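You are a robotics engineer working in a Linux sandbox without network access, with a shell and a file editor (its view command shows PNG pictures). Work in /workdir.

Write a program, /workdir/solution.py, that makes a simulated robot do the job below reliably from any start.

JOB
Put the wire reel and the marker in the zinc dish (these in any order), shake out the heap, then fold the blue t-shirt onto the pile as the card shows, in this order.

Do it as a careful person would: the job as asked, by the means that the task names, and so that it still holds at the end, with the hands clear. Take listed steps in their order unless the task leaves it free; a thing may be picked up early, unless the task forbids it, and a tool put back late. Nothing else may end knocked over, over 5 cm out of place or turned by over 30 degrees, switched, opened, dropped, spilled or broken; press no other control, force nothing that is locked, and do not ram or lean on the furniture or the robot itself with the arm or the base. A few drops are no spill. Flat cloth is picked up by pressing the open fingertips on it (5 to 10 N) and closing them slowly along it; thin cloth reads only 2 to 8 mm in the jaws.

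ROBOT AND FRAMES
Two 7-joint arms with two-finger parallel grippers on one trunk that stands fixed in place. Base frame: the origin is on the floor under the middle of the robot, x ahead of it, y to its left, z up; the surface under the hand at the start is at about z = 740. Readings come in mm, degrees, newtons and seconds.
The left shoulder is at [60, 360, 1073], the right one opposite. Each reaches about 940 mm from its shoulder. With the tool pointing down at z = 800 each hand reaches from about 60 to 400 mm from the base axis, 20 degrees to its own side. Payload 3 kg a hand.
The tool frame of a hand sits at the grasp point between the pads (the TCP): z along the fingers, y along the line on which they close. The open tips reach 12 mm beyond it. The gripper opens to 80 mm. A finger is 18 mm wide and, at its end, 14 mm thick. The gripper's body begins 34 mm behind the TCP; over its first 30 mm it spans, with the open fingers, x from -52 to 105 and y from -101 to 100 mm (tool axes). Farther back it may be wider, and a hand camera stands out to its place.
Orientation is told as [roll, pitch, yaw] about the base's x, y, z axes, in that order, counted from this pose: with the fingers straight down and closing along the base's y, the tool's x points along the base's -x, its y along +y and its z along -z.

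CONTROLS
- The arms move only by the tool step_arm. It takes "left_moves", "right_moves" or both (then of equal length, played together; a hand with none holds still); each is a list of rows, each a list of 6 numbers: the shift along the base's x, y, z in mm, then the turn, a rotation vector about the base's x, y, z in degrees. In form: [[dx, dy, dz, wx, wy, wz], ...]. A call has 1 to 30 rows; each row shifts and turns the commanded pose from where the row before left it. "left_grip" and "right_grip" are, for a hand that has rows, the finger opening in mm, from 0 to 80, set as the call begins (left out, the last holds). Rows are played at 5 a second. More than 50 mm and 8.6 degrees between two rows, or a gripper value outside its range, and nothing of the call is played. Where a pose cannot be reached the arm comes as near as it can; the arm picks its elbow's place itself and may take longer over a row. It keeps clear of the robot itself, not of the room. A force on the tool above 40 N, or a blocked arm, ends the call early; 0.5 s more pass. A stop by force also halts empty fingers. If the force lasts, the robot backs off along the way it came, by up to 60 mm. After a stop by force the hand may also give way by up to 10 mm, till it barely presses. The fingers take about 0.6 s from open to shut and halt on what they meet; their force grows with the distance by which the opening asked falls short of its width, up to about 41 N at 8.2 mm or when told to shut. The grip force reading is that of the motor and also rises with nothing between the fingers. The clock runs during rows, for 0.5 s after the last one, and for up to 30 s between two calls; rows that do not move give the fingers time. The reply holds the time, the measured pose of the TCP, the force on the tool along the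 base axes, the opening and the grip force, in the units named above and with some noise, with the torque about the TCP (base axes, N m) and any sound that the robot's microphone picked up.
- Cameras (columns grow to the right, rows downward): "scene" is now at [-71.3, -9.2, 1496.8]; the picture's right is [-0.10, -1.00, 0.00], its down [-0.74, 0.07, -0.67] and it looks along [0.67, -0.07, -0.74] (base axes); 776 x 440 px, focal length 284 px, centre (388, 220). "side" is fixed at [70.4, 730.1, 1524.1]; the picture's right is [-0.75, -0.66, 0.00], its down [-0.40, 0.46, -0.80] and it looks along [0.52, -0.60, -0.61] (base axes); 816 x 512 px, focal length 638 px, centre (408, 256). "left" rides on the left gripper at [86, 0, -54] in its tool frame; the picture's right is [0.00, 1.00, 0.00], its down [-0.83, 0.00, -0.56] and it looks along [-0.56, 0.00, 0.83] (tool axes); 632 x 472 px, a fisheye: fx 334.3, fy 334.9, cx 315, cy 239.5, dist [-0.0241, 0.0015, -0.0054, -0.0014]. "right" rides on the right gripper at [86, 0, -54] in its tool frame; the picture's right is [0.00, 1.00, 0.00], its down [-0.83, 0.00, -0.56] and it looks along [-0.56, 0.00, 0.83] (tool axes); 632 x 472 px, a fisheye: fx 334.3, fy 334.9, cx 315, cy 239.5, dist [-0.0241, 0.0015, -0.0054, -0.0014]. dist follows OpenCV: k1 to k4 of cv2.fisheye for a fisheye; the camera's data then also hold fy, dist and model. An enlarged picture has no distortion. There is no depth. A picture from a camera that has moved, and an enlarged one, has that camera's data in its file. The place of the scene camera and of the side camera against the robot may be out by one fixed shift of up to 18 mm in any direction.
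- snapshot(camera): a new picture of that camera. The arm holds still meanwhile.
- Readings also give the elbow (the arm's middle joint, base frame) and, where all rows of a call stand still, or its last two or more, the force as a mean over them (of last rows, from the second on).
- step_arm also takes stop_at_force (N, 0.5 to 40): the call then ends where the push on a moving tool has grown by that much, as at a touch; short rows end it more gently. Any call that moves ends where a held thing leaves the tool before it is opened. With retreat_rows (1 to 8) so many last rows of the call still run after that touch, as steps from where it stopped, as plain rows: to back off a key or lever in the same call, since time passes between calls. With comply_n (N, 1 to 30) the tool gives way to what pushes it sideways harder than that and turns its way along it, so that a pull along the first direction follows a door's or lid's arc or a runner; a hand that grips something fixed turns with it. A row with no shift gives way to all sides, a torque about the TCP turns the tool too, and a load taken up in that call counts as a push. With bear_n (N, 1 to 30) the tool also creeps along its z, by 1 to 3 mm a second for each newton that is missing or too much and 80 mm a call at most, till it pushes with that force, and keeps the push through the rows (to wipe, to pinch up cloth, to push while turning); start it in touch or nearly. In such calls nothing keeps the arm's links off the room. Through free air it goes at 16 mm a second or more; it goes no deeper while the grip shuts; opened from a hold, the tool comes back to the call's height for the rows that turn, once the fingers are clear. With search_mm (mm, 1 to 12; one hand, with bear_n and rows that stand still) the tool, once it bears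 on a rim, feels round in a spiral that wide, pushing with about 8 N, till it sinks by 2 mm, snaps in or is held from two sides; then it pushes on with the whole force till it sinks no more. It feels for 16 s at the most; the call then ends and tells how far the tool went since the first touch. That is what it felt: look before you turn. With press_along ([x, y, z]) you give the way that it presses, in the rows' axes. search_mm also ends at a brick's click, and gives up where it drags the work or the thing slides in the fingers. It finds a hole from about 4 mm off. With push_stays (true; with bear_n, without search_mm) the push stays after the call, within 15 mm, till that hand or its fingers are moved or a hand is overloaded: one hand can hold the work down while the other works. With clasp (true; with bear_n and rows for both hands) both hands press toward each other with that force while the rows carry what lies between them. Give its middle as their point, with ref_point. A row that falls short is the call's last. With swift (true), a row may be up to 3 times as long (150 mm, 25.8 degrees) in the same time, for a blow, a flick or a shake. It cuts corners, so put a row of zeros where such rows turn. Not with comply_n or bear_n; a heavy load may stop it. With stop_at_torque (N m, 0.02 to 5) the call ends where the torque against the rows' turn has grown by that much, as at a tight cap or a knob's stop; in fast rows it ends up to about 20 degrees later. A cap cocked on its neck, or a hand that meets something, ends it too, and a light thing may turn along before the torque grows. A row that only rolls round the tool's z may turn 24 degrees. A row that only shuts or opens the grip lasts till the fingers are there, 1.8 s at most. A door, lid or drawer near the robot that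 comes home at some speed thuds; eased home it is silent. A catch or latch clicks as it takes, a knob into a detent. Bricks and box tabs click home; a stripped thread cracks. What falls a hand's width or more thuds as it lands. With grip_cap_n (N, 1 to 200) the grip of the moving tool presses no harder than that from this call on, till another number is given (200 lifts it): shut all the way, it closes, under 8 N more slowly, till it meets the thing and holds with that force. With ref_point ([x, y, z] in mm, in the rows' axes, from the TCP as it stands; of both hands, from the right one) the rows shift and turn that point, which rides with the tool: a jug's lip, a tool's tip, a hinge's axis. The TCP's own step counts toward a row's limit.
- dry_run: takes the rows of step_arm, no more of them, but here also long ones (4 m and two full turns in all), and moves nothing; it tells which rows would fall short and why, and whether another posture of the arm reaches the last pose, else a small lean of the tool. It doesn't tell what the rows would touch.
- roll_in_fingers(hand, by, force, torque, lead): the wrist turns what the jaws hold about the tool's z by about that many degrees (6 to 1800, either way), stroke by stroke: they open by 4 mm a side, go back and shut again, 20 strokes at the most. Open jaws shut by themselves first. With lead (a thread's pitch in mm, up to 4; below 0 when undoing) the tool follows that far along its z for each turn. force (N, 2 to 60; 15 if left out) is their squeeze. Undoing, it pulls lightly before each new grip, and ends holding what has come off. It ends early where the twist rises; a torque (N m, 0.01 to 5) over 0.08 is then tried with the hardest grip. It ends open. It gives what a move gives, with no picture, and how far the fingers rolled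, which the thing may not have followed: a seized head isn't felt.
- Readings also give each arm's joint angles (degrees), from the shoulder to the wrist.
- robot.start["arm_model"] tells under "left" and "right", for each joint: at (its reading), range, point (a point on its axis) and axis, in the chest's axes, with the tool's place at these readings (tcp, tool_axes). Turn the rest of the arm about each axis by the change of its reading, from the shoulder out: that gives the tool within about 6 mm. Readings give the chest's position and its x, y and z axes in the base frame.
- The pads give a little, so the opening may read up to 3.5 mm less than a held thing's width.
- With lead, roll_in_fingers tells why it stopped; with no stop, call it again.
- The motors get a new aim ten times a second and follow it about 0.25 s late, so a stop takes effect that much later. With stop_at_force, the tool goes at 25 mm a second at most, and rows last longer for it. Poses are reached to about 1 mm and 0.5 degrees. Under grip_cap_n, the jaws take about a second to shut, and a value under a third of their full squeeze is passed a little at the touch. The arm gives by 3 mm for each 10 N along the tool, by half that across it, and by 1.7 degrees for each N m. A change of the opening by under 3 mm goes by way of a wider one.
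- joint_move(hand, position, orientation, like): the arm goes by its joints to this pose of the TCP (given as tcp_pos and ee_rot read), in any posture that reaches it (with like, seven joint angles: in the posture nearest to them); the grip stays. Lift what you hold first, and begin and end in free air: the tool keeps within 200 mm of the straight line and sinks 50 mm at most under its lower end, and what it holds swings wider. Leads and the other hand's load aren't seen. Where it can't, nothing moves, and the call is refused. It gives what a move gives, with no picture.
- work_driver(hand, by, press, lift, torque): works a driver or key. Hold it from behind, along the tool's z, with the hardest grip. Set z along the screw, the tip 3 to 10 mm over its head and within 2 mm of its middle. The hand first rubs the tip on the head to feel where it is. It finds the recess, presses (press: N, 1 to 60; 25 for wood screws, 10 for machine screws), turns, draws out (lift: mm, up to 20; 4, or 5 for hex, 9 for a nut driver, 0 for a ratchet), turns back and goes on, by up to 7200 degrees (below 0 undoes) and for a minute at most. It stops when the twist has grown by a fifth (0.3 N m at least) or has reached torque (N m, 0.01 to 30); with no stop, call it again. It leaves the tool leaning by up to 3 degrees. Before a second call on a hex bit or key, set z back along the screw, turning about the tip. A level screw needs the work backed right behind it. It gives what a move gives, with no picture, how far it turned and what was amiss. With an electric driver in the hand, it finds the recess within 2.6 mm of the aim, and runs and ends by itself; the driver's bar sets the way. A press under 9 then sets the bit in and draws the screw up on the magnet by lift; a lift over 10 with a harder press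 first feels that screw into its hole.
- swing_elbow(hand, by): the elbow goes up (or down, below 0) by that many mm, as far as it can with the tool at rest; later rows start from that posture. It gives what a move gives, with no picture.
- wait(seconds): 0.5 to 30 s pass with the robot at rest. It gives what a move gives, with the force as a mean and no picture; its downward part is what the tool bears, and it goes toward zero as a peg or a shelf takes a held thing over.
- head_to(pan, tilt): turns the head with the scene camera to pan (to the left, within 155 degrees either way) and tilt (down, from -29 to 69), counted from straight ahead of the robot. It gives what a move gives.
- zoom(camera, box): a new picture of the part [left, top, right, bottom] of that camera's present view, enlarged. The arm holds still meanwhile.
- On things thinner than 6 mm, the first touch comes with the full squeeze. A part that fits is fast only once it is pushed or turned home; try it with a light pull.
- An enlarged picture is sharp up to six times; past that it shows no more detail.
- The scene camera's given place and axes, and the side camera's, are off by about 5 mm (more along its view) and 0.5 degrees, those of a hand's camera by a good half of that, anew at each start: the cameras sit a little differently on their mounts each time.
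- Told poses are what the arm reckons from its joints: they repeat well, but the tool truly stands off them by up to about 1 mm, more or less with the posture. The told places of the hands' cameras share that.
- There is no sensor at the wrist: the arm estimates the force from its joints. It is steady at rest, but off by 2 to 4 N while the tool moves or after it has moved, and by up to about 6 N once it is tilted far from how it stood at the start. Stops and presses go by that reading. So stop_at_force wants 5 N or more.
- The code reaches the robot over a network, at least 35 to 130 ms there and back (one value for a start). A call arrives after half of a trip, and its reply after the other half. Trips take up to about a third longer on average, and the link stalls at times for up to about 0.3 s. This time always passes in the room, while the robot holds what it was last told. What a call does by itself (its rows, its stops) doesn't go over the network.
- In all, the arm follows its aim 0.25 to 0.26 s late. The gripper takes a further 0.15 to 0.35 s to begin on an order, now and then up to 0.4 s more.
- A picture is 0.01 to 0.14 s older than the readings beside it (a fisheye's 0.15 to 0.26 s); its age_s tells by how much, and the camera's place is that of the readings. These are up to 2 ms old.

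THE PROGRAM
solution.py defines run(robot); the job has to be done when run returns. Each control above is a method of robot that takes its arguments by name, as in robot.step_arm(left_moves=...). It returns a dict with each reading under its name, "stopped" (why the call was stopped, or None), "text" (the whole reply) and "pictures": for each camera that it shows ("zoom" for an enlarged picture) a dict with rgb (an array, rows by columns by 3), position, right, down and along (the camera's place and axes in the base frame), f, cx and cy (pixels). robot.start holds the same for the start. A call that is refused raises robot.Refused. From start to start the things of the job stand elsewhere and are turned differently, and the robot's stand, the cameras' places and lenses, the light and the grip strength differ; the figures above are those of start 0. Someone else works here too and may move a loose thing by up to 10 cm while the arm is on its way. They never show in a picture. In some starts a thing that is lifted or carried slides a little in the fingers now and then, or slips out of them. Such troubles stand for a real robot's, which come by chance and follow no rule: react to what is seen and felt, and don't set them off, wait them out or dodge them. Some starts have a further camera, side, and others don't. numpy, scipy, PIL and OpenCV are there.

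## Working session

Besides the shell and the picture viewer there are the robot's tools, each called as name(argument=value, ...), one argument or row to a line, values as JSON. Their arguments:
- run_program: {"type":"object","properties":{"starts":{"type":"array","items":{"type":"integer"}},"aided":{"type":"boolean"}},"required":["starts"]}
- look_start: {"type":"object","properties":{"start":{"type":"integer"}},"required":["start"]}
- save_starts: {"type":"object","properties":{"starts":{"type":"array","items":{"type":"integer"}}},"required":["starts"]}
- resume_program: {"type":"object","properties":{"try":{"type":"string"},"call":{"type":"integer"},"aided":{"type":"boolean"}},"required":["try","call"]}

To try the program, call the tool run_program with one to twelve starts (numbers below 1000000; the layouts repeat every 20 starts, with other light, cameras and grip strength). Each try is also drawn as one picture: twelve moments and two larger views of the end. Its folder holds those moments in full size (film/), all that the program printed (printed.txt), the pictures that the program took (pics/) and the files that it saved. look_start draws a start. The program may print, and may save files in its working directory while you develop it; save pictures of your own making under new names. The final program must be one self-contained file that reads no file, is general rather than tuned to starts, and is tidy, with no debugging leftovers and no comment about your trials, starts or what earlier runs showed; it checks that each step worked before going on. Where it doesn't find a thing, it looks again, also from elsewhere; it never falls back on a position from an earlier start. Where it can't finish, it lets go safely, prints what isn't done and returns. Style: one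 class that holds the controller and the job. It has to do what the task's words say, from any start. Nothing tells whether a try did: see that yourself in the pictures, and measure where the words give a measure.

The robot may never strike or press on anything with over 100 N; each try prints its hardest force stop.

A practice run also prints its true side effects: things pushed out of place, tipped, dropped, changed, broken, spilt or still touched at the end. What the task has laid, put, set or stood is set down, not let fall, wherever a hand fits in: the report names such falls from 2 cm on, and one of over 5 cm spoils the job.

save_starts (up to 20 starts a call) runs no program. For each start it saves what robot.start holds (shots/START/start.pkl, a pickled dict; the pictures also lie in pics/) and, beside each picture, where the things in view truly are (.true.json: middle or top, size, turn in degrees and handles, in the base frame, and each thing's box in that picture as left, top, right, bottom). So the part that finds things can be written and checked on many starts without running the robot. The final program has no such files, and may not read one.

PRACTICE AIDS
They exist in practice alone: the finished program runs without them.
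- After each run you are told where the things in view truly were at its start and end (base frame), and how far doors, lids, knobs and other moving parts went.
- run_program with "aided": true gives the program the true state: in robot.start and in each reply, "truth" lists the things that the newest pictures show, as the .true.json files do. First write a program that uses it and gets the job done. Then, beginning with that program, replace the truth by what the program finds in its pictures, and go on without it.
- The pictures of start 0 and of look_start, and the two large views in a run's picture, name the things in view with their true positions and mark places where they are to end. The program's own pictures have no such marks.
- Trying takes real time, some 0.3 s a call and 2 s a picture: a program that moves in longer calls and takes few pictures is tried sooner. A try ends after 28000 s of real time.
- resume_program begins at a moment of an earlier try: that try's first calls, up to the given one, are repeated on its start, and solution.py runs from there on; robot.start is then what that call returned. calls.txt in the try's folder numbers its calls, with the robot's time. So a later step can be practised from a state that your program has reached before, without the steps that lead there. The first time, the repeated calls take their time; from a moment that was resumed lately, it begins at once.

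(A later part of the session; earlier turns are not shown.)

```bash
cd /workdir/dev; ls; wc -l p/*; cat mk.sh; cat p/a_head.py
```

```text
_t.py
air.py
cam.py
col.py
dig.py
expA.py
expB.py
expC.py
expD.py
expE.py
expF.py
lg.sh
lib.py
mk.sh
out
p
pr.sh
rv.py
sheet.py
show.py
sim
t.sh
v1.py
v2.py
v3.py
v4.py
v5.py
v6.py
v7.py
v8.py
v9.py
var.py
  270 p/a_head.py
  190 p/b_motion.py
   93 p/c_things.py
  208 p/d_unfold.py
  122 p/e_fold.py
   31 p/z_debug.py
  914 total
#!/bin/bash
# job + logging + what comes on stdin
cat /workdir/dev/p/[a-y]_*.py /workdir/dev/p/z_debug.py - > /workdir/solution.py
"""Clears the table, shakes out the blue t-shirt and folds it onto the pile.

Lengths are in mm and angles in degrees, in the base frame. A hand's pose is the vector
[x, y, z, yaw, lean_x, lean_y]: the tool turned by yaw about the vertical, and its fingers
then leant that many degrees toward +x and +y. Places on the shirt are (u, v): across from
its middle, and down from the neck points.
"""
import cv2
import numpy as np
from scipy import ndimage, optimize
from scipy.spatial.transform import Rotation

HANDS = ('left', 'right')
SIDE = {'left': 1, 'right': -1}
OTHER = {'left': 'right', 'right': 'left'}
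SHOULDER = {hand: np.array([60., 360. * side, 1073.]) for hand, side in SIDE.items()}
REST_JOINTS = [10, -33, 10, 100, 5, 113, 20]
SIDEWAYS_JOINTS = [0, 10, -10, 115, 95, 70, -115]
TABLE = 740.
TABLE_EDGE = 245.
UNDER_SHELF = 1430.
MAX_TABLE_LEAN = 28.
HANG_X, HANG_Z, SPREAD_X = 600., 1640., 520.  # where one hand and two hands hold the shirt up
COLLAR_X = 210.  # where the neck lies while the shirt is folded

# The map of the table: cell size, and the place of every cell.
CELL = 2.5
CORNER = np.array([110., -1050.])
GRID = np.stack(np.meshgrid(np.arange(CORNER[0], 1050, CELL), np.arange(CORNER[1], 600, CELL), indexing='ij'), -1)

# Half the outline of a t-shirt that lies flat, from the back of the neck to the hem.
HALF_SHIRT = np.array([(0, 22), (45, 16), (76, 0), (95, 18), (216, 70), (369, 188), (280, 312), (245, 275), (245, 680)], float)
SHIRT = np.r_[HALF_SHIRT, HALF_SHIRT[:0:-1] * [-1, 1]]
SHIRT_LENGTH = 680.
PARTS = {'collar': lambda u, v: v < 66, 'hem': lambda u, v: v > 500, 'body': lambda u, v: (v > 340) | (u > 175) & (v < 72)}
FOLDED_WIDTH, FOLDED_LENGTH = 280., 360.
DISH_SIZE = np.array([164., 134.])
PILE_SIZE, PILE_TOP = np.array([362., 278.]), 779.

# For each loose thing: its size from above, half its height, its hue against the wood, its place across the dish.
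THINGS = {'wire reel': ((48, 48), 14, -127, 29), 'marker': ((111, 18), 9, -84, -27)}


class Failed(Exception):
    """A step could not be done."""


def unit(vector):
    return np.asarray(vector, float) / max(np.linalg.norm(vector), 1e-9)


def bearing(vector):
    return np.degrees(np.arctan2(vector[1], vector[0]))


def heading(angle):
    return np.array([np.cos(np.radians(angle)), np.sin(np.radians(angle))])


def wrap(angle, period=360.):
    return (angle + period / 2) % period - period / 2


def attitude(pose):
    return Rotation.from_rotvec([pose[5], -pose[4], 0], degrees=True) * Rotation.from_euler('z', pose[3], degrees=True)


def project(picture, points):
    """Pixels of points in a picture; NaN where they are out of view."""
    offset = np.asarray(points, float) - picture['position']
    x, y, z = (offset @ np.asarray(picture[axis], float) for axis in ('right', 'down', 'along'))
    radius = np.hypot(x, y) + 1e-9
    angle = np.arctan2(radius, z)
    if 'dist' in picture:
        spread = angle * np.polyval([*picture['dist'][::-1], 1], angle ** 2)
    else:
        spread = np.tan(angle)
    column = picture['cx'] + picture['f'] * spread * x / radius
    row = picture['cy'] + picture.get('fy', picture['f']) * spread * y / radius
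    rows, columns = picture['rgb'].shape[:2]
    seen = (angle < 1.02) & (column >= 0) & (column <= columns - 1) & (row >= 0) & (row <= rows - 1)
    return np.where(seen[..., None], np.stack([column, row], -1), np.nan)


def sample(picture, points):
    """Colours of a grid of points, and how far to trust each: not at all out of view or behind the open fingers."""
    pixels = np.nan_to_num(project(picture, points), nan=-9).astype(np.float32)
    rows, columns = picture['rgb'].shape[:2]
    margin = np.minimum(pixels, [columns, rows] - pixels).min(-1)
    if 'dist' in picture:
        across, down = np.moveaxis(pixels - [picture['cx'], picture['cy']], -1, 0)
        between = np.minimum(0.31 * picture['f'] - np.abs(across), 0.58 * picture['f'] - down)
        margin = np.minimum(margin, np.maximum(0.24 * picture['f'] - down, between))
    colours = cv2.remap(picture['rgb'], pixels[..., 0], pixels[..., 1], cv2.INTER_LINEAR)
    return colours.astype(np.float32), np.clip(margin / 20, 0, 1)


def at_height(points, z):
    return np.concatenate([points, np.full(points.shape[:-1] + (1,), z)], -1)


def tint(colours, channel, blur=1.):
    """Log ratio of the green (1) or blue (2) channel to the red one."""
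    colours = cv2.GaussianBlur(colours, (0, 0), blur) + 3
    return np.log(colours[..., channel] / colours[..., 0])


def to_cells(points):
    return (np.asarray(points, float) - CORNER) / CELL


def lookup(field, points):
    return ndimage.map_coordinates(field, np.moveaxis(to_cells(points), -1, 0), order=1, mode='nearest')


def region(polygon):
    """The map's cells inside a polygon."""
    mask = np.zeros(GRID.shape[:2], np.uint8)
    cv2.fillPoly(mask, [np.round(to_cells(polygon)[:, ::-1] * 8).astype(np.int32)], 1, shift=3)
    return mask > 0


def depth_inside(mask):
    """Distance of every cell from the mask's edge, negative outside."""
    inside, outside = (cv2.distanceTransform(m.astype(np.uint8), cv2.DIST_L2, 5) for m in (mask, ~mask))
    return CELL * np.where(mask, inside - 0.5, 0.5 - outside)


def blobs(mask):
    """The connected parts of a mask, largest first."""
    labels, count = ndimage.label(mask)
    sizes = np.bincount(labels.ravel())[1:]
    return [labels == k + 1 for k in np.argsort(-sizes)[:6]]


def resample(polygon, step):
    """Evenly spaced points round a closed polygon."""
    ring = np.r_[polygon, polygon[:1]]
    along = np.r_[0, np.cumsum(np.linalg.norm(np.diff(ring, axis=0), axis=1))]
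    marks = np.linspace(0, along[-1], max(8, int(along[-1] / step)), endpoint=False)
    return np.stack([np.interp(marks, along, ring[:, k]) for k in (0, 1)], 1)


def outline(mask, step=5.):
    """Points round a mask, anticlockwise."""
    contours = cv2.findContours(mask.astype(np.uint8), cv2.RETR_EXTERNAL, cv2.CHAIN_APPROX_NONE)[0]
    points = max(contours, key=len)[:, 0, ::-1] * CELL + CORNER
    points = resample(ndimage.gaussian_filter1d(points, 1.5, axis=0, mode='wrap'), step)
    return points if cv2.contourArea(points.astype(np.float32), True) > 0 else points[::-1]


def rectangle(mask):
    """Middle, size (long side first) and bearing of the long side of the smallest rectangle round a mask."""
    middle, size, angle = cv2.minAreaRect(outline(mask, 2.5).astype(np.float32))
    return np.array(middle), np.sort(size)[::-1], wrap(angle + 90 * (size[0] < size[1]), 180)


def box(middle, size, angle):
    """The corners of a rectangle."""
    return middle + np.array([(1, 1), (-1, 1), (-1, -1), (1, -1)]) * size / 2 @ [heading(angle), heading(angle + 90)]


def place(frame, points):
    """Table places of shirt places (u, v). A frame is x, y of the neck and the bearing from there to the hem."""
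    return frame[:2] + np.asarray(points, float) @ [heading(frame[2] + 90), heading(frame[2])]


def unplace(frame, points):
    return (np.asarray(points, float) - frame[:2]) @ np.transpose([heading(frame[2] + 90), heading(frame[2])])


def side_view(picture, top, width=210.):
    """Cloth that hangs from a point, seen on the upright plane through it: points, cloth mask, mask of what is in view."""
    across = heading(bearing(top - picture['position']) + 90)
    heights, offsets = np.meshgrid(np.arange(top[2] + 30, TABLE - 120, -3.), np.arange(-width, width, 3.), indexing='ij')
    points = np.dstack([top[:2] + offsets[..., None] * across, heights])
    colours, weight = sample(picture, points)
    seen = ndimage.binary_erosion(weight > 0, iterations=2, border_value=1)
    blue, bright = tint(colours, 2, 0.8), colours.mean(-1)
    core = seen & (np.abs(offsets) < width - 130) & (bright < np.percentile(bright[seen], 70))
    if core.sum() < 50:
        return points, np.zeros_like(seen), seen
    cloth, room = np.percentile(blue[core], 90), np.percentile(blue[seen], 25)
    darkness = np.log((np.median(bright[seen & (blue < room + 0.1)]) + 3) / (bright + 3))
    mask = seen & ((blue - room) / max(cloth - room, 0.4) + 0.45 * np.clip(darkness, -1, 0.8) > 0.6) & (bright < 205)
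    parts = blobs(ndimage.binary_opening(mask)) or [mask]
    mask = max(parts, key=lambda part: (part & core).sum())
    return points, ndimage.binary_fill_holes(mask), seen


def lowest(points, mask, seen):
    """The lowest point of hanging cloth."""
    rows = np.flatnonzero(mask.any(1))[-3:]
    if not len(rows):
        raise Failed('the hanging shirt is not in sight')
    return points[rows][mask[rows]].mean(0)


def print_mask(colours, cloth):
    """Where the light print shows on the dark cloth."""
    red = cv2.GaussianBlur(colours[..., 0], (0, 0), 1.)
    around = ndimage.median_filter(red[::4, ::4], 9).repeat(4, 0).repeat(4, 1)[:red.shape[0], :red.shape[1]]
    return ndimage.binary_erosion(cloth, iterations=5) & (red > 1.5 * around + 8)


def fit_shirt(mask, part):
    """The frame in which a part of the flat shirt's outline fits the mask best, and how far off it is on average."""
    depth, edge, rim = depth_inside(mask), outline(mask, 15.), resample(SHIRT, 8.)
    rim = rim[PARTS[part](np.abs(rim[:, 0]), rim[:, 1])]

    def misses(frame):
        points = place(frame, rim)
        return np.where(points[:, 0] > TABLE_EDGE + 8, lookup(depth, points), 25.)

    # First guesses put the middle of the neck or of the hem at each point of the edge in turn.
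    anchor, turn = ((0, 22), 90) if part == 'collar' else ((0, SHIRT_LENGTH), -90)
    angles = [bearing(chord) + turn for chord in np.roll(edge, -9, 0) - np.roll(edge, 9, 0)]
    guesses = [np.r_[point - place(np.array([0, 0, angle]), anchor), angle] for point, angle in zip(edge, angles)]
    guesses.sort(key=lambda frame: np.minimum(np.abs(misses(frame)), 30).mean())
    best = min((optimize.least_squares(misses, guess, loss='cauchy', f_scale=5., x_scale=[1, 1, 0.2], max_nfev=30)
                for guess in guesses[:12]), key=lambda result: result.cost)
    return best.x, np.minimum(np.abs(best.fun), 30).mean()


def find_dish(blueness):
    """Middle and bearing of the long side of the grey rectangle that stands out best from the wood, or None."""
    grey = np.interp(blueness, [0.08, 0.25, 0.7, 0.85], [0, 1, 1, 0])
    grey[ndimage.binary_dilation(blueness < -0.5, iterations=4)] = 0.8
    offsets = np.stack(np.mgrid[-56:57, -56:57], -1) * CELL
    in_reach = (np.linalg.norm(GRID - SHOULDER['right'][:2], axis=-1) < 860) & (np.abs(GRID[..., 0] - 575) < 265)
    best = (0.45, None)
    for angle in range(0, 180, 5):
        beyond = (np.abs(offsets @ np.transpose([heading(angle), heading(angle + 90)])) - DISH_SIZE / 2 - 4).max(-1)
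        inside, ring = (beyond <= 0) & (beyond > -40), (beyond > 0) & (beyond < 22)
        score = cv2.filter2D(grey.astype(np.float32), -1, inside / inside.sum() - ring / ring.sum()) * in_reach
        best = max(best, (score.max(), (GRID[np.unravel_index(score.argmax(), score.shape)], angle)), key=lambda entry: entry[0])
    return best[1]


def find_pile(blueness):
    """The rectangle round the blue patch that is most like a folded shirt, or None."""
    parts = [ndimage.binary_fill_holes(part) for part in blobs(ndimage.binary_opening((blueness > 0.7) & (GRID[..., 0] > TABLE_EDGE), iterations=3))]
    fits = [(np.abs(rectangle(part)[1] / PILE_SIZE - 1).sum() + 2 * abs(part.sum() * CELL ** 2 / PILE_SIZE.prod() - 0.95), rectangle(part)) for part in parts]
    return min([fit for fit in fits if fit[0] < 0.7], key=lambda fit: fit[0], default=(0, None))[1]


def find_thing(name, colours, blueness):
    """The rectangle round a loose thing in a top view, or None."""
    size, _, hue, _ = THINGS[name]
    wood = (np.abs(blueness) < 0.12) & (colours.min(-1) > 10)
    green, blue = (tint(colours, channel, 0.6) for channel in (1, 2))
    chroma = np.stack([green, blue - green], -1)
    chroma -= np.median(chroma[wood], 0)
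    strength, off_hue = chroma @ heading(hue), np.abs(chroma @ heading(hue + 90))
    vivid = (strength > 0.24) & (off_hue < 0.38 * strength) & (GRID[..., 0] > TABLE_EDGE) & (GRID[..., 1] < 480)
    fits = []
    for part in blobs(ndimage.binary_opening(ndimage.binary_closing(vivid, iterations=3), iterations=2)):
        peak = np.percentile(strength[part], 75)
        core = ndimage.binary_closing(part & (strength > 0.45 * peak), iterations=3)
        if core.sum() > 50:
            fits.append((np.abs(rectangle(core)[1] - size).sum() / 40 + 0.35 / peak, rectangle(core)))
    return min([fit for fit in fits if fit[0] < 2], key=lambda fit: fit[0], default=(0, None))[1]


def meet(rays):
    """The point nearest to some rays (origin, point on it), and its largest distance from them."""
    planes = [np.eye(3) - np.outer(unit(point - origin), unit(point - origin)) for origin, point in rays]
    nearest = np.linalg.lstsq(sum(planes), sum(plane @ ray[0] for plane, ray in zip(planes, rays)), rcond=None)[0]
    return nearest, max(np.linalg.norm(plane @ (nearest - ray[0])) for plane, ray in zip(planes, rays))
```

```bash
cd /workdir/dev; cat p/b_motion.py p/c_things.py
```

```text
class Job:
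    """The controller and the job."""

    def __init__(self, robot):
        self.robot = robot
        self.now = dict(robot.start)
        self.overview = None  # the pictures of the table, if nothing has moved since they were taken
        self.lane = 0.  # y of the strip of table in which the shirt is worked on
        self.taken = GRID[..., 0] < TABLE_EDGE  # cells in which the shirt is not looked for

    # ---- moving ----

    def call(self, name, **arguments):
        reply = getattr(self.robot, name)(**arguments)
        self.now.update(reply)
        if name != 'snapshot':
            self.overview = None
        return reply

    def pose(self, hand):
        position = np.array(self.now[hand + '_tcp_pos'], float)
        turn = Rotation.from_euler('xyz', self.now[hand + '_ee_rot'], degrees=True)
        fingers = turn.apply([0, 0, -1])
        lean = unit(fingers[:2]) * np.degrees(np.arccos(np.clip(-fingers[2], -1, 1)))
        yaw = bearing((attitude([0, 0, 0, 0, *lean]).inv() * turn).apply([1, 0, 0]))
        outward = bearing(position - SHOULDER[hand])
        return np.r_[position, outward + wrap(yaw - outward), lean]

    def opening(self, hand):
        return self.now[hand + '_gripper_width']

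    @staticmethod
    def lean_needed(hand, position):
        """The least lean away from the shoulder (toward it, if negative) that leaves the wrist well in reach."""
        offset = position - SHOULDER[hand]
        leans = np.array(sorted(range(-40, 111, 2), key=abs), float)
        sin, cos = np.sin(np.radians(leans)), np.cos(np.radians(leans))
        span = np.hypot(np.hypot(*offset[:2]) - 210 * sin - 88 * cos, offset[2] + 210 * cos - 88 * sin)
        comfort = np.interp(leans, [0, MAX_TABLE_LEAN], [670, 706])
        return leans[np.argmin(np.maximum(0, np.maximum(span - comfort, 255 - span)))]

    def aim(self, hand, point, z, yaw=None, lean=None):
        """A pose at a point of the table's map and a height, leaning as asked or as the reach needs."""
        position = np.r_[point[:2], z]
        if lean is None:
            lean = self.lean_needed(hand, position)
        if np.ndim(lean) == 0:
            lean = lean * unit((position - SHOULDER[hand])[:2])
        return np.r_[position, self.pose(hand)[3] if yaw is None else yaw, lean]

    def raised(self, hand, by):
        return self.pose(hand) + [0, 0, by, 0, 0, 0]

    def move(self, paths, step=100., grip=None, pause=0, **options):
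        """Takes each hand through its poses in rows of at most step mm. Tells whether it went all the way."""
        paths = {hand: np.vstack([self.pose(hand), poses]) for hand, poses in paths.items()}
        if not {'bear_n', 'stop_at_force'} & set(options):
            options['swift'] = True
        turn_step = 22. if 'swift' in options else 7.5
        rows = {hand: [] for hand in paths}
        for leg in range(max(map(len, paths.values())) - 1):
            ends = {hand: path[np.minimum([leg, leg + 1], len(path) - 1)] for hand, path in paths.items()}
            count = max(max(np.linalg.norm((b - a)[:3]) / step, np.linalg.norm((b - a)[3:]) / turn_step) for a, b in ends.values())
            for hand, (a, b) in ends.items():
                poses = np.linspace(a, b, max(1, int(np.ceil(count))) + 1)
                rows[hand] += [[*(q - p)[:3], *(attitude(q) * attitude(p).inv()).as_rotvec(degrees=True)] for p, q in zip(poses, poses[1:])]
        for hand in paths:
            rows[hand] = np.array(rows[hand] + [[0] * 6] * pause).tolist()
            width = grip.get(hand) if isinstance(grip, dict) else grip
            if width is not None:
                options[hand + '_grip'] = width
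        for first in range(0, max(map(len, rows.values())), 30):
            if self.call('step_arm', **{hand + '_moves': rows[hand][first:first + 30] for hand in paths}, **options)['stopped']:
                return False
        return all(np.linalg.norm((self.pose(hand) - path[-1])[:3]) < 25 for hand, path in paths.items())

    def repose(self, hand, pose, joints):
        """Takes a hand to a pose through free air, with the arm in the posture nearest to some joint angles."""
        try:
            self.call('joint_move', hand=hand, position=pose[:3].tolist(), like=joints,
                      orientation=attitude(pose).as_euler('xyz', degrees=True).tolist())
        except self.robot.Refused:
            P('   refused')
            self.move({hand: [pose]})

    def carry(self, paths, step=100., **options):
        """A move during which the shirt has to stay in the hands that hold it."""
        holding = [hand for hand in HANDS if self.holds([hand])]
        if not self.move(paths, step, **options) or not self.holds(holding):
            raise Failed('the shirt slipped out or the hand met something')

    def stand(self, hands, rows=1, grip=None, **options):
        """Rows without a shift, for the fingers or for bearing down."""
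        for hand in hands:
            options[hand + '_moves'] = [[0] * 6] * rows
            if grip is not None:
                options[hand + '_grip'] = grip
        return self.call('step_arm', **options)

    def rest(self):
        """Brings both hands to where their cameras overlook the table."""
        goals = {hand: self.aim(hand, (330, self.lane + 210 * SIDE[hand]), 1400, 0, 0) for hand in HANDS}
        if any(np.abs(self.pose(hand) - goals[hand]).max() > 8 or self.opening(hand) < 75 for hand in HANDS):
            self.move({hand: [self.raised(hand, max(0, 880 - self.pose(hand)[2])), goals[hand]] for hand in HANDS}, 140, 80, pause=1)
        for hand in HANDS:
            if np.abs(np.subtract(self.now[hand + '_joint angles'], REST_JOINTS)).max() > 35:
                self.repose(hand, goals[hand], REST_JOINTS)

    # ---- seeing ----

    def snapshot(self, camera):
        return self.call('snapshot', camera=camera)['pictures'][camera]

    @staticmethod
    def top_view(pictures, z=TABLE + 3):
        """The table from above: its colours, and each cell's blueness from 0 (bare wood) to 1 (the shirts)."""
        points = at_height(GRID, z)
        colours, blueness, total = 0, 0, 1e-12
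        for picture in pictures:
            seen, weight = sample(picture, points)
            blue = tint(seen, 2)
            on_table = (weight > 0.5) & (GRID[..., 0] > 260) & (np.abs(GRID[..., 1] + 100) < 600)
            wood, shirt = np.percentile(blue[on_table], [25, 97])
            blue = (blue - wood) / max(shirt - wood, 0.6)
            weight = weight * (1000 / np.linalg.norm(points - picture['position'], axis=-1)) ** 12
            colours, blueness, total = colours + seen * weight[..., None], blueness + blue * weight, total + weight
        return (colours / total[..., None]).astype(np.float32), blueness / total

    def overlook(self):
        """The hands' pictures of the whole table."""
        self.rest()
        if not self.overview:
            self.overview = [self.snapshot(hand) for hand in HANDS]
        return self.overview

    def peek(self, hand, point, z, yaw=0.):
        """A picture from close above a point, in which the fingers do not hide it."""
        self.move({hand: [self.aim(hand, point[:2] + (86 - 0.3 * (z + 54 - TABLE)) * heading(yaw), z, yaw)]}, 140, pause=1)
        return self.snapshot(hand)

    def search(self, what, finder):
        """What a finder makes of the hands' pictures, taken from further places till it finds something."""
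        for point in (None, (480, -380), (600, 50), (650, -560)):
            found = finder(self.overlook() if point is None else [self.peek('right', np.array(point), 1220)])
            if found is not None:
                return found
        raise Failed(f'the {what} was not found')

    def look(self, z=TABLE + 3):
        """The cells that the shirt covers."""
        self.colours, blueness = self.top_view(self.overlook(), z)
        parts = blobs(ndimage.binary_opening((blueness > 0.7) & ~self.taken, iterations=2))
        if not parts:
            raise Failed('the shirt is not in sight')
        return ndimage.binary_fill_holes(parts[0])

    # ---- handling cloth ----

    @staticmethod
    def tip_drop(pose, opening):
        """How far the lowest corner of the fingertips is under the TCP."""
        corners = [(x, y * (opening / 2 + 10), -12) for x in (-9, 9) for y in (-1, 1)]
        return -attitude(pose).apply(corners)[:, 2].min()

    def yaw_for(self, hand, point, closing, turn=0.):
        """The yaw that closes the fingers along a bearing and leaves the wrist room to turn further by turn."""
        outward = bearing(point[:2] - SHOULDER[hand][:2])
        yaws = outward + wrap(closing + np.array([90, -90]) - outward)
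        return min(yaws, key=lambda yaw: max(abs(yaw - outward), 0.9 * abs(yaw + turn + 20 * SIDE[hand])))

    def pinch(self, poses, opening=44):
        """Presses the open fingertips on the cloth and shuts them. Tells whether every hand holds some."""
        paths = {}
        for hand, pose in poses.items():
            low = pose + [0, 0, self.tip_drop(pose, opening) + 8, 0, 0, 0]
            paths[hand] = [self.aim(hand, pose, max(low[2] + 70, 880), pose[3]), low + [0, 0, 30, 0, 0, 0], low]
        self.move(paths, 140, opening)
        self.stand(poses, 2, bear_n=7)
        self.stand(poses, 1, 0, bear_n=7)
        return self.holds(poses)

    def holds(self, hands):
        return all(0.8 < self.opening(hand) < 27 for hand in hands)

    def let_go(self, hands, opening=40):
        """Opens the fingers and draws them out of the cloth."""
        self.stand(hands, 1, opening)
        self.move({hand: [self.aim(hand, self.pose(hand), self.pose(hand)[2] + 90)] for hand in hands})


    # ---- clearing the table ----

    def locate(self, name, pictures):
        """Where a loose thing is, and the bearing of its long side, or None."""
        z = TABLE + THINGS[name][1]
        sightings = [(picture['position'], find_thing(name, *self.top_view([picture], z))) for picture in pictures]
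        sightings = [(origin, found) for origin, found in sightings if found]
        if not sightings:
            return None
        point, miss = meet([(origin, np.r_[found[0], z]) for origin, found in sightings])
        if len(sightings) < 2 or miss > 20 or point[2] < z + 30:
            point = np.r_[sightings[-1][1][0], z]
        return point, sightings[-1][1][2]

    def pick(self, name, point, angle, clearance):
        """Takes a loose thing with the right hand, after a close look from where it is about to reach down."""
        length, width = THINGS[name][0]
        opening = min(80, width + clearance)
        for _ in range(4):
            yaw = self.yaw_for('right', point, angle + 90) if length > width else 0.
            self.move({'right': [self.aim('right', point, 1000, yaw)]}, 140, 80)
            found = find_thing(name, *self.top_view([self.peek('right', point, point[2] + 150, yaw)], point[2] + 5))
            if found is None:
                return False
            shift, point, angle = np.linalg.norm(found[0] - point[:2]), np.r_[found[0], point[2]], found[2]
            if shift < 25:
                break
        yaw = self.yaw_for('right', point, angle + 90) if length > width else 0.
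        goal = self.aim('right', point, point[2], yaw)
        goal[2] += self.tip_drop(goal, opening) + 3 - THINGS[name][1]
        self.move({'right': [goal + [0, 0, 70, 0, 0, 0], goal + [0, 0, 32, 0, 0, 0]]}, 60, opening)
        self.move({'right': [goal]}, 8, stop_at_force=10)
        if self.pose('right')[2] < goal[2] + 8:
            self.stand(['right'], 1, 0)
        if width - 22 < self.opening('right') < width + 12 and self.opening('right') > 8:
            return True
        self.let_go(['right'], opening)
        return False

    def put_in_dish(self, name, dish):
        """Carries the held thing to the dish, low over its rim, and sets it down in it. Tells whether that went well."""
        grasp, held = self.pose('right'), self.opening('right')
        yaw = self.yaw_for('right', dish[0], dish[1] + 90 * (THINGS[name][0][0] > THINGS[name][0][1]))

        def carried(poses, step, **options):
            self.move({'right': poses}, step, **options)
            return self.opening('right') > held - 9

        spot = dish[0] + THINGS[name][3] * heading(wrap(dish[1] + 90, 180))
        goal = self.aim('right', spot, grasp[2], yaw, max(8, self.lean_needed('right', np.r_[spot, TABLE])))
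        over = goal + [0, 0, 44, 0, 0, 0]
        beside = over + [-30, 170, 0, 0, 0, 0]
        high = max(950 if grasp[1] > beside[1] + 250 else 850, grasp[2] + 60)
        placed = carried([self.aim('right', grasp, high), self.aim('right', beside, high, yaw), beside], 80) and carried([over], 45)
        placed = placed and carried([goal], 6, stop_at_force=6)
        if placed and self.pose('right')[2] > goal[2] + 20:
            placed = False
            if carried([over, beside], 45):
                carried([beside - [0, 0, 48, 0, 0, 0]], 6, stop_at_force=6)
        self.let_go(['right'], min(80, held + 13))
        return placed

    def clear_table(self):
        """Puts the loose things in the dish, till each has been set down there and is seen there."""
        def dish_in(pictures):
            return find_dish(self.top_view(pictures, TABLE + 13)[1])

        dish, unsettled = None, set()
        for _ in range(10):
            rough = self.search('dish', dish_in)
            if dish is None or np.linalg.norm(rough[0] - dish[0]) > 28:
                dish = dish_in([self.peek('right', rough[0], 1060)]) or rough
            inside = depth_inside(region(box(dish[0], DISH_SIZE, dish[1])))
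            for name in THINGS:
                point, angle = self.search(name, lambda pictures: self.locate(name, pictures))
                P('   thing', name, point, angle, dish[0], dish[1])
                in_dish = lookup(inside, [point[:2]])[0] > 0
                if name in unsettled or not in_dish:
                    unsettled.discard(name)
                    if self.pick(name, point + [0, 0, 4 * in_dish], angle, 18 if in_dish else 60) and not self.put_in_dish(name, dish):
                        unsettled.add(name)
                    break
            else:
                return dish
        raise Failed('the reel and the marker are not both in the dish')

    def survey(self, dish):
        """Notes where the pile is, and lays the lane for the shirt clear of it."""
        self.pile = self.search('pile', lambda pictures: find_pile(self.top_view(pictures, PILE_TOP - 8)[1]))
        self.lane = np.clip(box(*self.pile)[:, 1].max() + 515, -70, 0)
        behind_dish = (GRID[..., 0] > 830) & (GRID[..., 1] < dish[0][1] + 230)
        self.taken |= region(box(self.pile[0], self.pile[1] + 40, self.pile[2])) | region(box(dish[0], DISH_SIZE + 30, dish[1])) | behind_dish
```

```bash
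cd /workdir/dev; cat p/d_unfold.py
```

```text
    # ---- shaking out ----

    def hang_pose(self, hand, z):
        point = np.array([HANG_X, self.lane])
        return self.aim(hand, point, z, bearing(point - SHOULDER[hand][:2]))

    @staticmethod
    def facing(point, angle, distance, lean=66.):
        """A pose that points at a point along a bearing. At this lean the hand's camera looks about level."""
        return np.r_[point[:2] - distance * heading(angle), point[2], angle, lean * heading(angle)]

    def shake(self, hands, by=90.):
        ends = {hand: self.aim(hand, self.pose(hand), self.pose(hand)[2] + by) for hand in hands}
        self.carry({hand: [ends[hand], self.pose(hand)] * 2 for hand in hands}, 140)

    def grab_heap(self, hand):
        """Takes hold of the shirt anywhere."""
        for z in (850, 805, None, None):
            depth = depth_inside(self.look(z - 60 if z else TABLE))
            point = GRID[depth > 0.7 * depth.max()].mean(0)
            point = GRID[depth > 0.5 * depth.max()][np.linalg.norm(GRID[depth > 0.5 * depth.max()] - point, axis=1).argmin()]
            yaw = self.yaw_for(hand, point, 90)
            if z:
                self.move({hand: [self.aim(hand, point, 980, yaw), self.aim(hand, point, z, yaw)]}, 120, 80)
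                self.stand([hand], 1, 0)
            else:
                self.pinch({hand: self.aim(hand, point, TABLE, yaw)}, 70)
            if self.holds([hand]):
                return
        raise Failed('the shirt could not be picked up')

    def hang_up(self, holder):
        """Lets the shirt hang from one hand, with the other hand open beside it."""
        free = OTHER[holder]
        paths = {holder: [self.aim(holder, self.pose(holder), max(1000, self.pose(holder)[2])), self.hang_pose(holder, HANG_Z)],
                 free: [self.aim(free, (500, self.lane + 340 * SIDE[free]), 1150, -60 * SIDE[free])]}
        if self.holds([free]):
            self.carry({hand: [self.aim(hand, (HANG_X - 30, self.lane + y * SIDE[hand]), z, -40 * SIDE[hand])]
                        for hand, y, z in ((holder, 50, 1330), (free, 260, 1230))}, 120)
            self.stand([free], 1, 80)
            paths[holder][0] = self.pose(holder)
        self.carry(paths, 120, grip={free: 80})
        self.shake([holder], -110)

    def take_lowest(self, holder):
        """Grasps the lowest point of the hanging shirt, a sleeve or a corner of the hem. Gives the span then held."""
        taker, top = OTHER[holder], self.pose(holder)[:3]
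        for _ in range(3):
            level = np.clip(lowest(*side_view(self.snapshot('scene'), top))[2], 885, 1300)
            rays = []
            for angle in (108, 70):
                self.repose(taker, self.facing([HANG_X, self.lane, level + 5], -angle * SIDE[taker], 290), SIDEWAYS_JOINTS)
                picture = self.snapshot(taker)
                rays.append((picture['position'], lowest(*side_view(picture, top))))
            bottom = meet(rays)[0]
            P('   lowest', level, bottom, meet(rays)[1])
            bottom = np.r_[np.clip(bottom[:2], top[:2] - 150, top[:2] + 150), max(bottom[2] + 28, 880)]
            angle = -80 * SIDE[taker]
            self.carry({taker: [self.facing(bottom, angle, 130, 72), self.facing(bottom, angle, -12, 72)]})
            self.stand([taker], 1, 0)
            if self.holds([taker]):
                return np.linalg.norm(bottom - top)
            self.move({taker: [self.facing(bottom, angle, 200, 72)]}, grip=80)
        raise Failed('the lowest point of the shirt could not be grasped')

    def span(self):
        return np.linalg.norm((self.pose('left') - self.pose('right'))[:2])

    def sweep(self, span, way, step=100., twist=0., **options):
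        """Takes an edge that both hands hold through places (x, y, z, turn), the turn counted from square to the robot."""
        self.carry({hand: [self.aim(hand, (x, y) + side * span / 2 * heading(90 + turn), z, turn - side * (90 + twist)) for x, y, z, turn in way]
                    for hand, side in SIDE.items()}, step, **options)

    def spread(self, span, twist=0.):
        """Holds the shirt up between the hands, square to the robot."""
        self.sweep(span, [(SPREAD_X, self.lane, UNDER_SHELF, 0)], twist=twist)

    def front_view(self):
        """The shirt between the hands as the head sees it: points, cloth mask and colours."""
        left, right = (self.pose(hand)[:3] for hand in HANDS)
        picture = self.snapshot('scene')
        points, mask, _ = side_view(picture, (left + right) / 2, max((left - right)[1] / 2 + 40, 330))
        return points, mask, sample(picture, points)[0]

    def tighten(self, widest):
        """Widens the hold by as much as the upper edge sags."""
        for _ in range(2):
            points, mask, _ = self.front_view()
            span, middle = self.pose('left')[1] - self.pose('right')[1], mask.shape[1] // 2
            sag = self.pose('left')[2] - np.median(points[mask[:, middle - 15:middle + 15].argmax(0), 0, 2]) - 25
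            wider = min(widest, np.hypot(span, 2 * max(sag, 0)))
            P('   sag', sag, span, wider)
            if wider < span + 8:
                return
            self.spread(wider)

    def lay(self, length, start, end, y, lead=0.45, surface=TABLE, hover=22., twist=0.):
        """Lays the hanging shirt down from its lower end on, the hands going from x = start to x = end, at first faster than they sink."""
        span, top = self.span(), min(surface + length + 25, UNDER_SHELF)
        start = min(start, SHOULDER['left'][0] + np.sqrt(915 ** 2 - (top - SHOULDER['left'][2]) ** 2 - (abs(y) - span / 2 + SHOULDER['left'][1]) ** 2))
        way = [(start + (end - start) * (t + lead * t * (1 - t)), y, top + (surface + hover - top) * t, 0) for t in np.linspace(0, 1, 15)]
        self.sweep(span, way[:1], 70, twist, pause=2)
        self.sweep(span, way[1:], 120, twist)
        self.let_go(HANDS)

    def lay_sideways(self):
        """Lays the held edge down pointing away from the robot, where it can be taken up with the hands the other way round."""
        self.sweep(self.span(), [(520, -210, 1350, -45), (520, -260, 1130, -80), (520, -100, 930, -90), (520, 50, TABLE + 22, -90)], 70)
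        self.let_go(HANDS)

    def pinch_mirrored(self, frame, spot, closing, turn, opening=44):
        """Pinches a place on the shirt and its mirror image, so that a turn brings the hands square to the robot.

        closing is counted from the shirt's length toward its side."""
        poses = {}
        for hand in HANDS:
            side = SIDE[hand] * np.sign(heading(frame[2]) @ heading(-turn))
            poses[hand] = self.aim(hand, place(frame, [side * spot[0], spot[1]]), TABLE, side * closing - turn - 90 * SIDE[hand])
        if self.pinch(poses, opening):
            return True
        self.let_go(HANDS)
        return False

    def lift(self, span, turn, twist=0.):
        """Lifts the pinched edge, turns it square to the robot and shakes the shirt."""
        middle = (self.pose('left') + self.pose('right'))[:2] / 2
        self.sweep(span - 15, [(*middle, 880, -turn), (*(middle + [SPREAD_X, self.lane]) / 2, 1150, -turn / 2)])
        self.spread(span, twist)
        self.shake(HANDS)

    def open_in_air(self):
        """Shakes the shirt out, passing it from lowest point to lowest point till it hangs open between two far corners, and lays it down."""
        holder = next((hand for hand in HANDS if self.holds([hand])), None)
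        if holder is None:
            holder = self.first
            self.grab_heap(holder)
        for _ in range(self.rounds):
            self.hang_up(holder)
            span, holder = self.take_lowest(holder), OTHER[holder]
            if span > 580:
                self.spread(span - 10)
                self.tighten(span + 30)
                self.shake(HANDS)
                area = self.front_view()[1].sum() * 9
                P('   diagonal', span, area)
                if area > 150e3:
                    break
        self.lay(480, 860, 310, self.lane, hover=60)

    def lay_by_hem(self, frame):
        """Lays the shirt down by the corners of its hem, so that the collar comes to lie open at the far side."""
        turn = wrap(-frame[2], 180)
        if self.pinch_mirrored(frame, (230, SHIRT_LENGTH - 15), 45, turn):
            self.lift(455, turn)
            self.lay(670, 900, 260, self.lane, 0.6, hover=30)

    def lay_by_shoulders(self, frame, face_up):
        """Lays the shirt down by its shoulders: face down with the collar toward the robot, if the hands are the right way round for that."""
        hold_u, twist = self.holdings[0]
        spot = hold_u, np.interp(hold_u, *HALF_SHIRT[2:6].T) + 15
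        turn = wrap(180 * face_up - frame[2])
        if abs(turn) > 105:
            turn = wrap(turn + 180)
        if not self.pinch_mirrored(frame, spot, -20, turn):
            return
        self.lift(2 * hold_u - 6, turn, twist)
        _, mask, colours = self.front_view()
        P('   shoulders', hold_u, twist, round(turn), mask.sum() * 9, print_mask(colours, mask).sum())
        if print_mask(colours, mask).sum() > 60:
            self.lay(SHIRT_LENGTH - spot[1], 940, COLLAR_X + 15 + spot[1], self.lane, twist=twist)
            self.holdings = self.holdings[1:] + self.holdings[:1]
        else:
            self.lay_sideways()

    def shake_out(self):
        """Gets the shirt to lie flat and face down, collar toward the robot. Gives its frame."""
        self.call('head_to', pan=0, tilt=25)
        for _ in range(self.turns):
            try:
                mask = self.look()
                fits = {part: fit_shirt(mask, part) for part in PARTS}
                area, printed = mask.sum() * CELL ** 2, print_mask(self.colours, mask).sum()
                P('   fits', round(area), printed, *[x for part in PARTS for x in (part, fits[part][0], round(float(fits[part][1]), 1))])
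                frame, miss = fits['body']
                if area > 240e3 and miss < 11:
                    if printed < 60 and abs(wrap(frame[2])) < 8 and abs(frame[0] - COLLAR_X) < 40:
                        return frame
                    self.lay_by_shoulders(frame, printed > 60)
                elif area > 120e3 and fits['collar'][1] < 4.6:
                    self.lay_by_shoulders(fits['collar'][0], printed > 60)
                elif area > 220e3 and fits['hem'][1] < 8:
                    self.lay_by_hem(fits['hem'][0])
                else:
                    self.open_in_air()
            except Failed as trouble:
                print(trouble)
                P('FAILED', trouble)
                self.put_down()
        raise Failed('the shirt does not lie flat')

    def put_down(self):
        """Lowers what the hands still hold to the middle of the lane and lets go."""
        hands = [hand for hand in HANDS if self.holds([hand])]
        if hands:
            self.move({hand: [self.aim(hand, (700, self.lane + 130 * SIDE[hand]), 1250), self.aim(hand, (450, self.lane + 130 * SIDE[hand]), 850)]
                       for hand in hands})
            self.let_go(hands, 80)
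```

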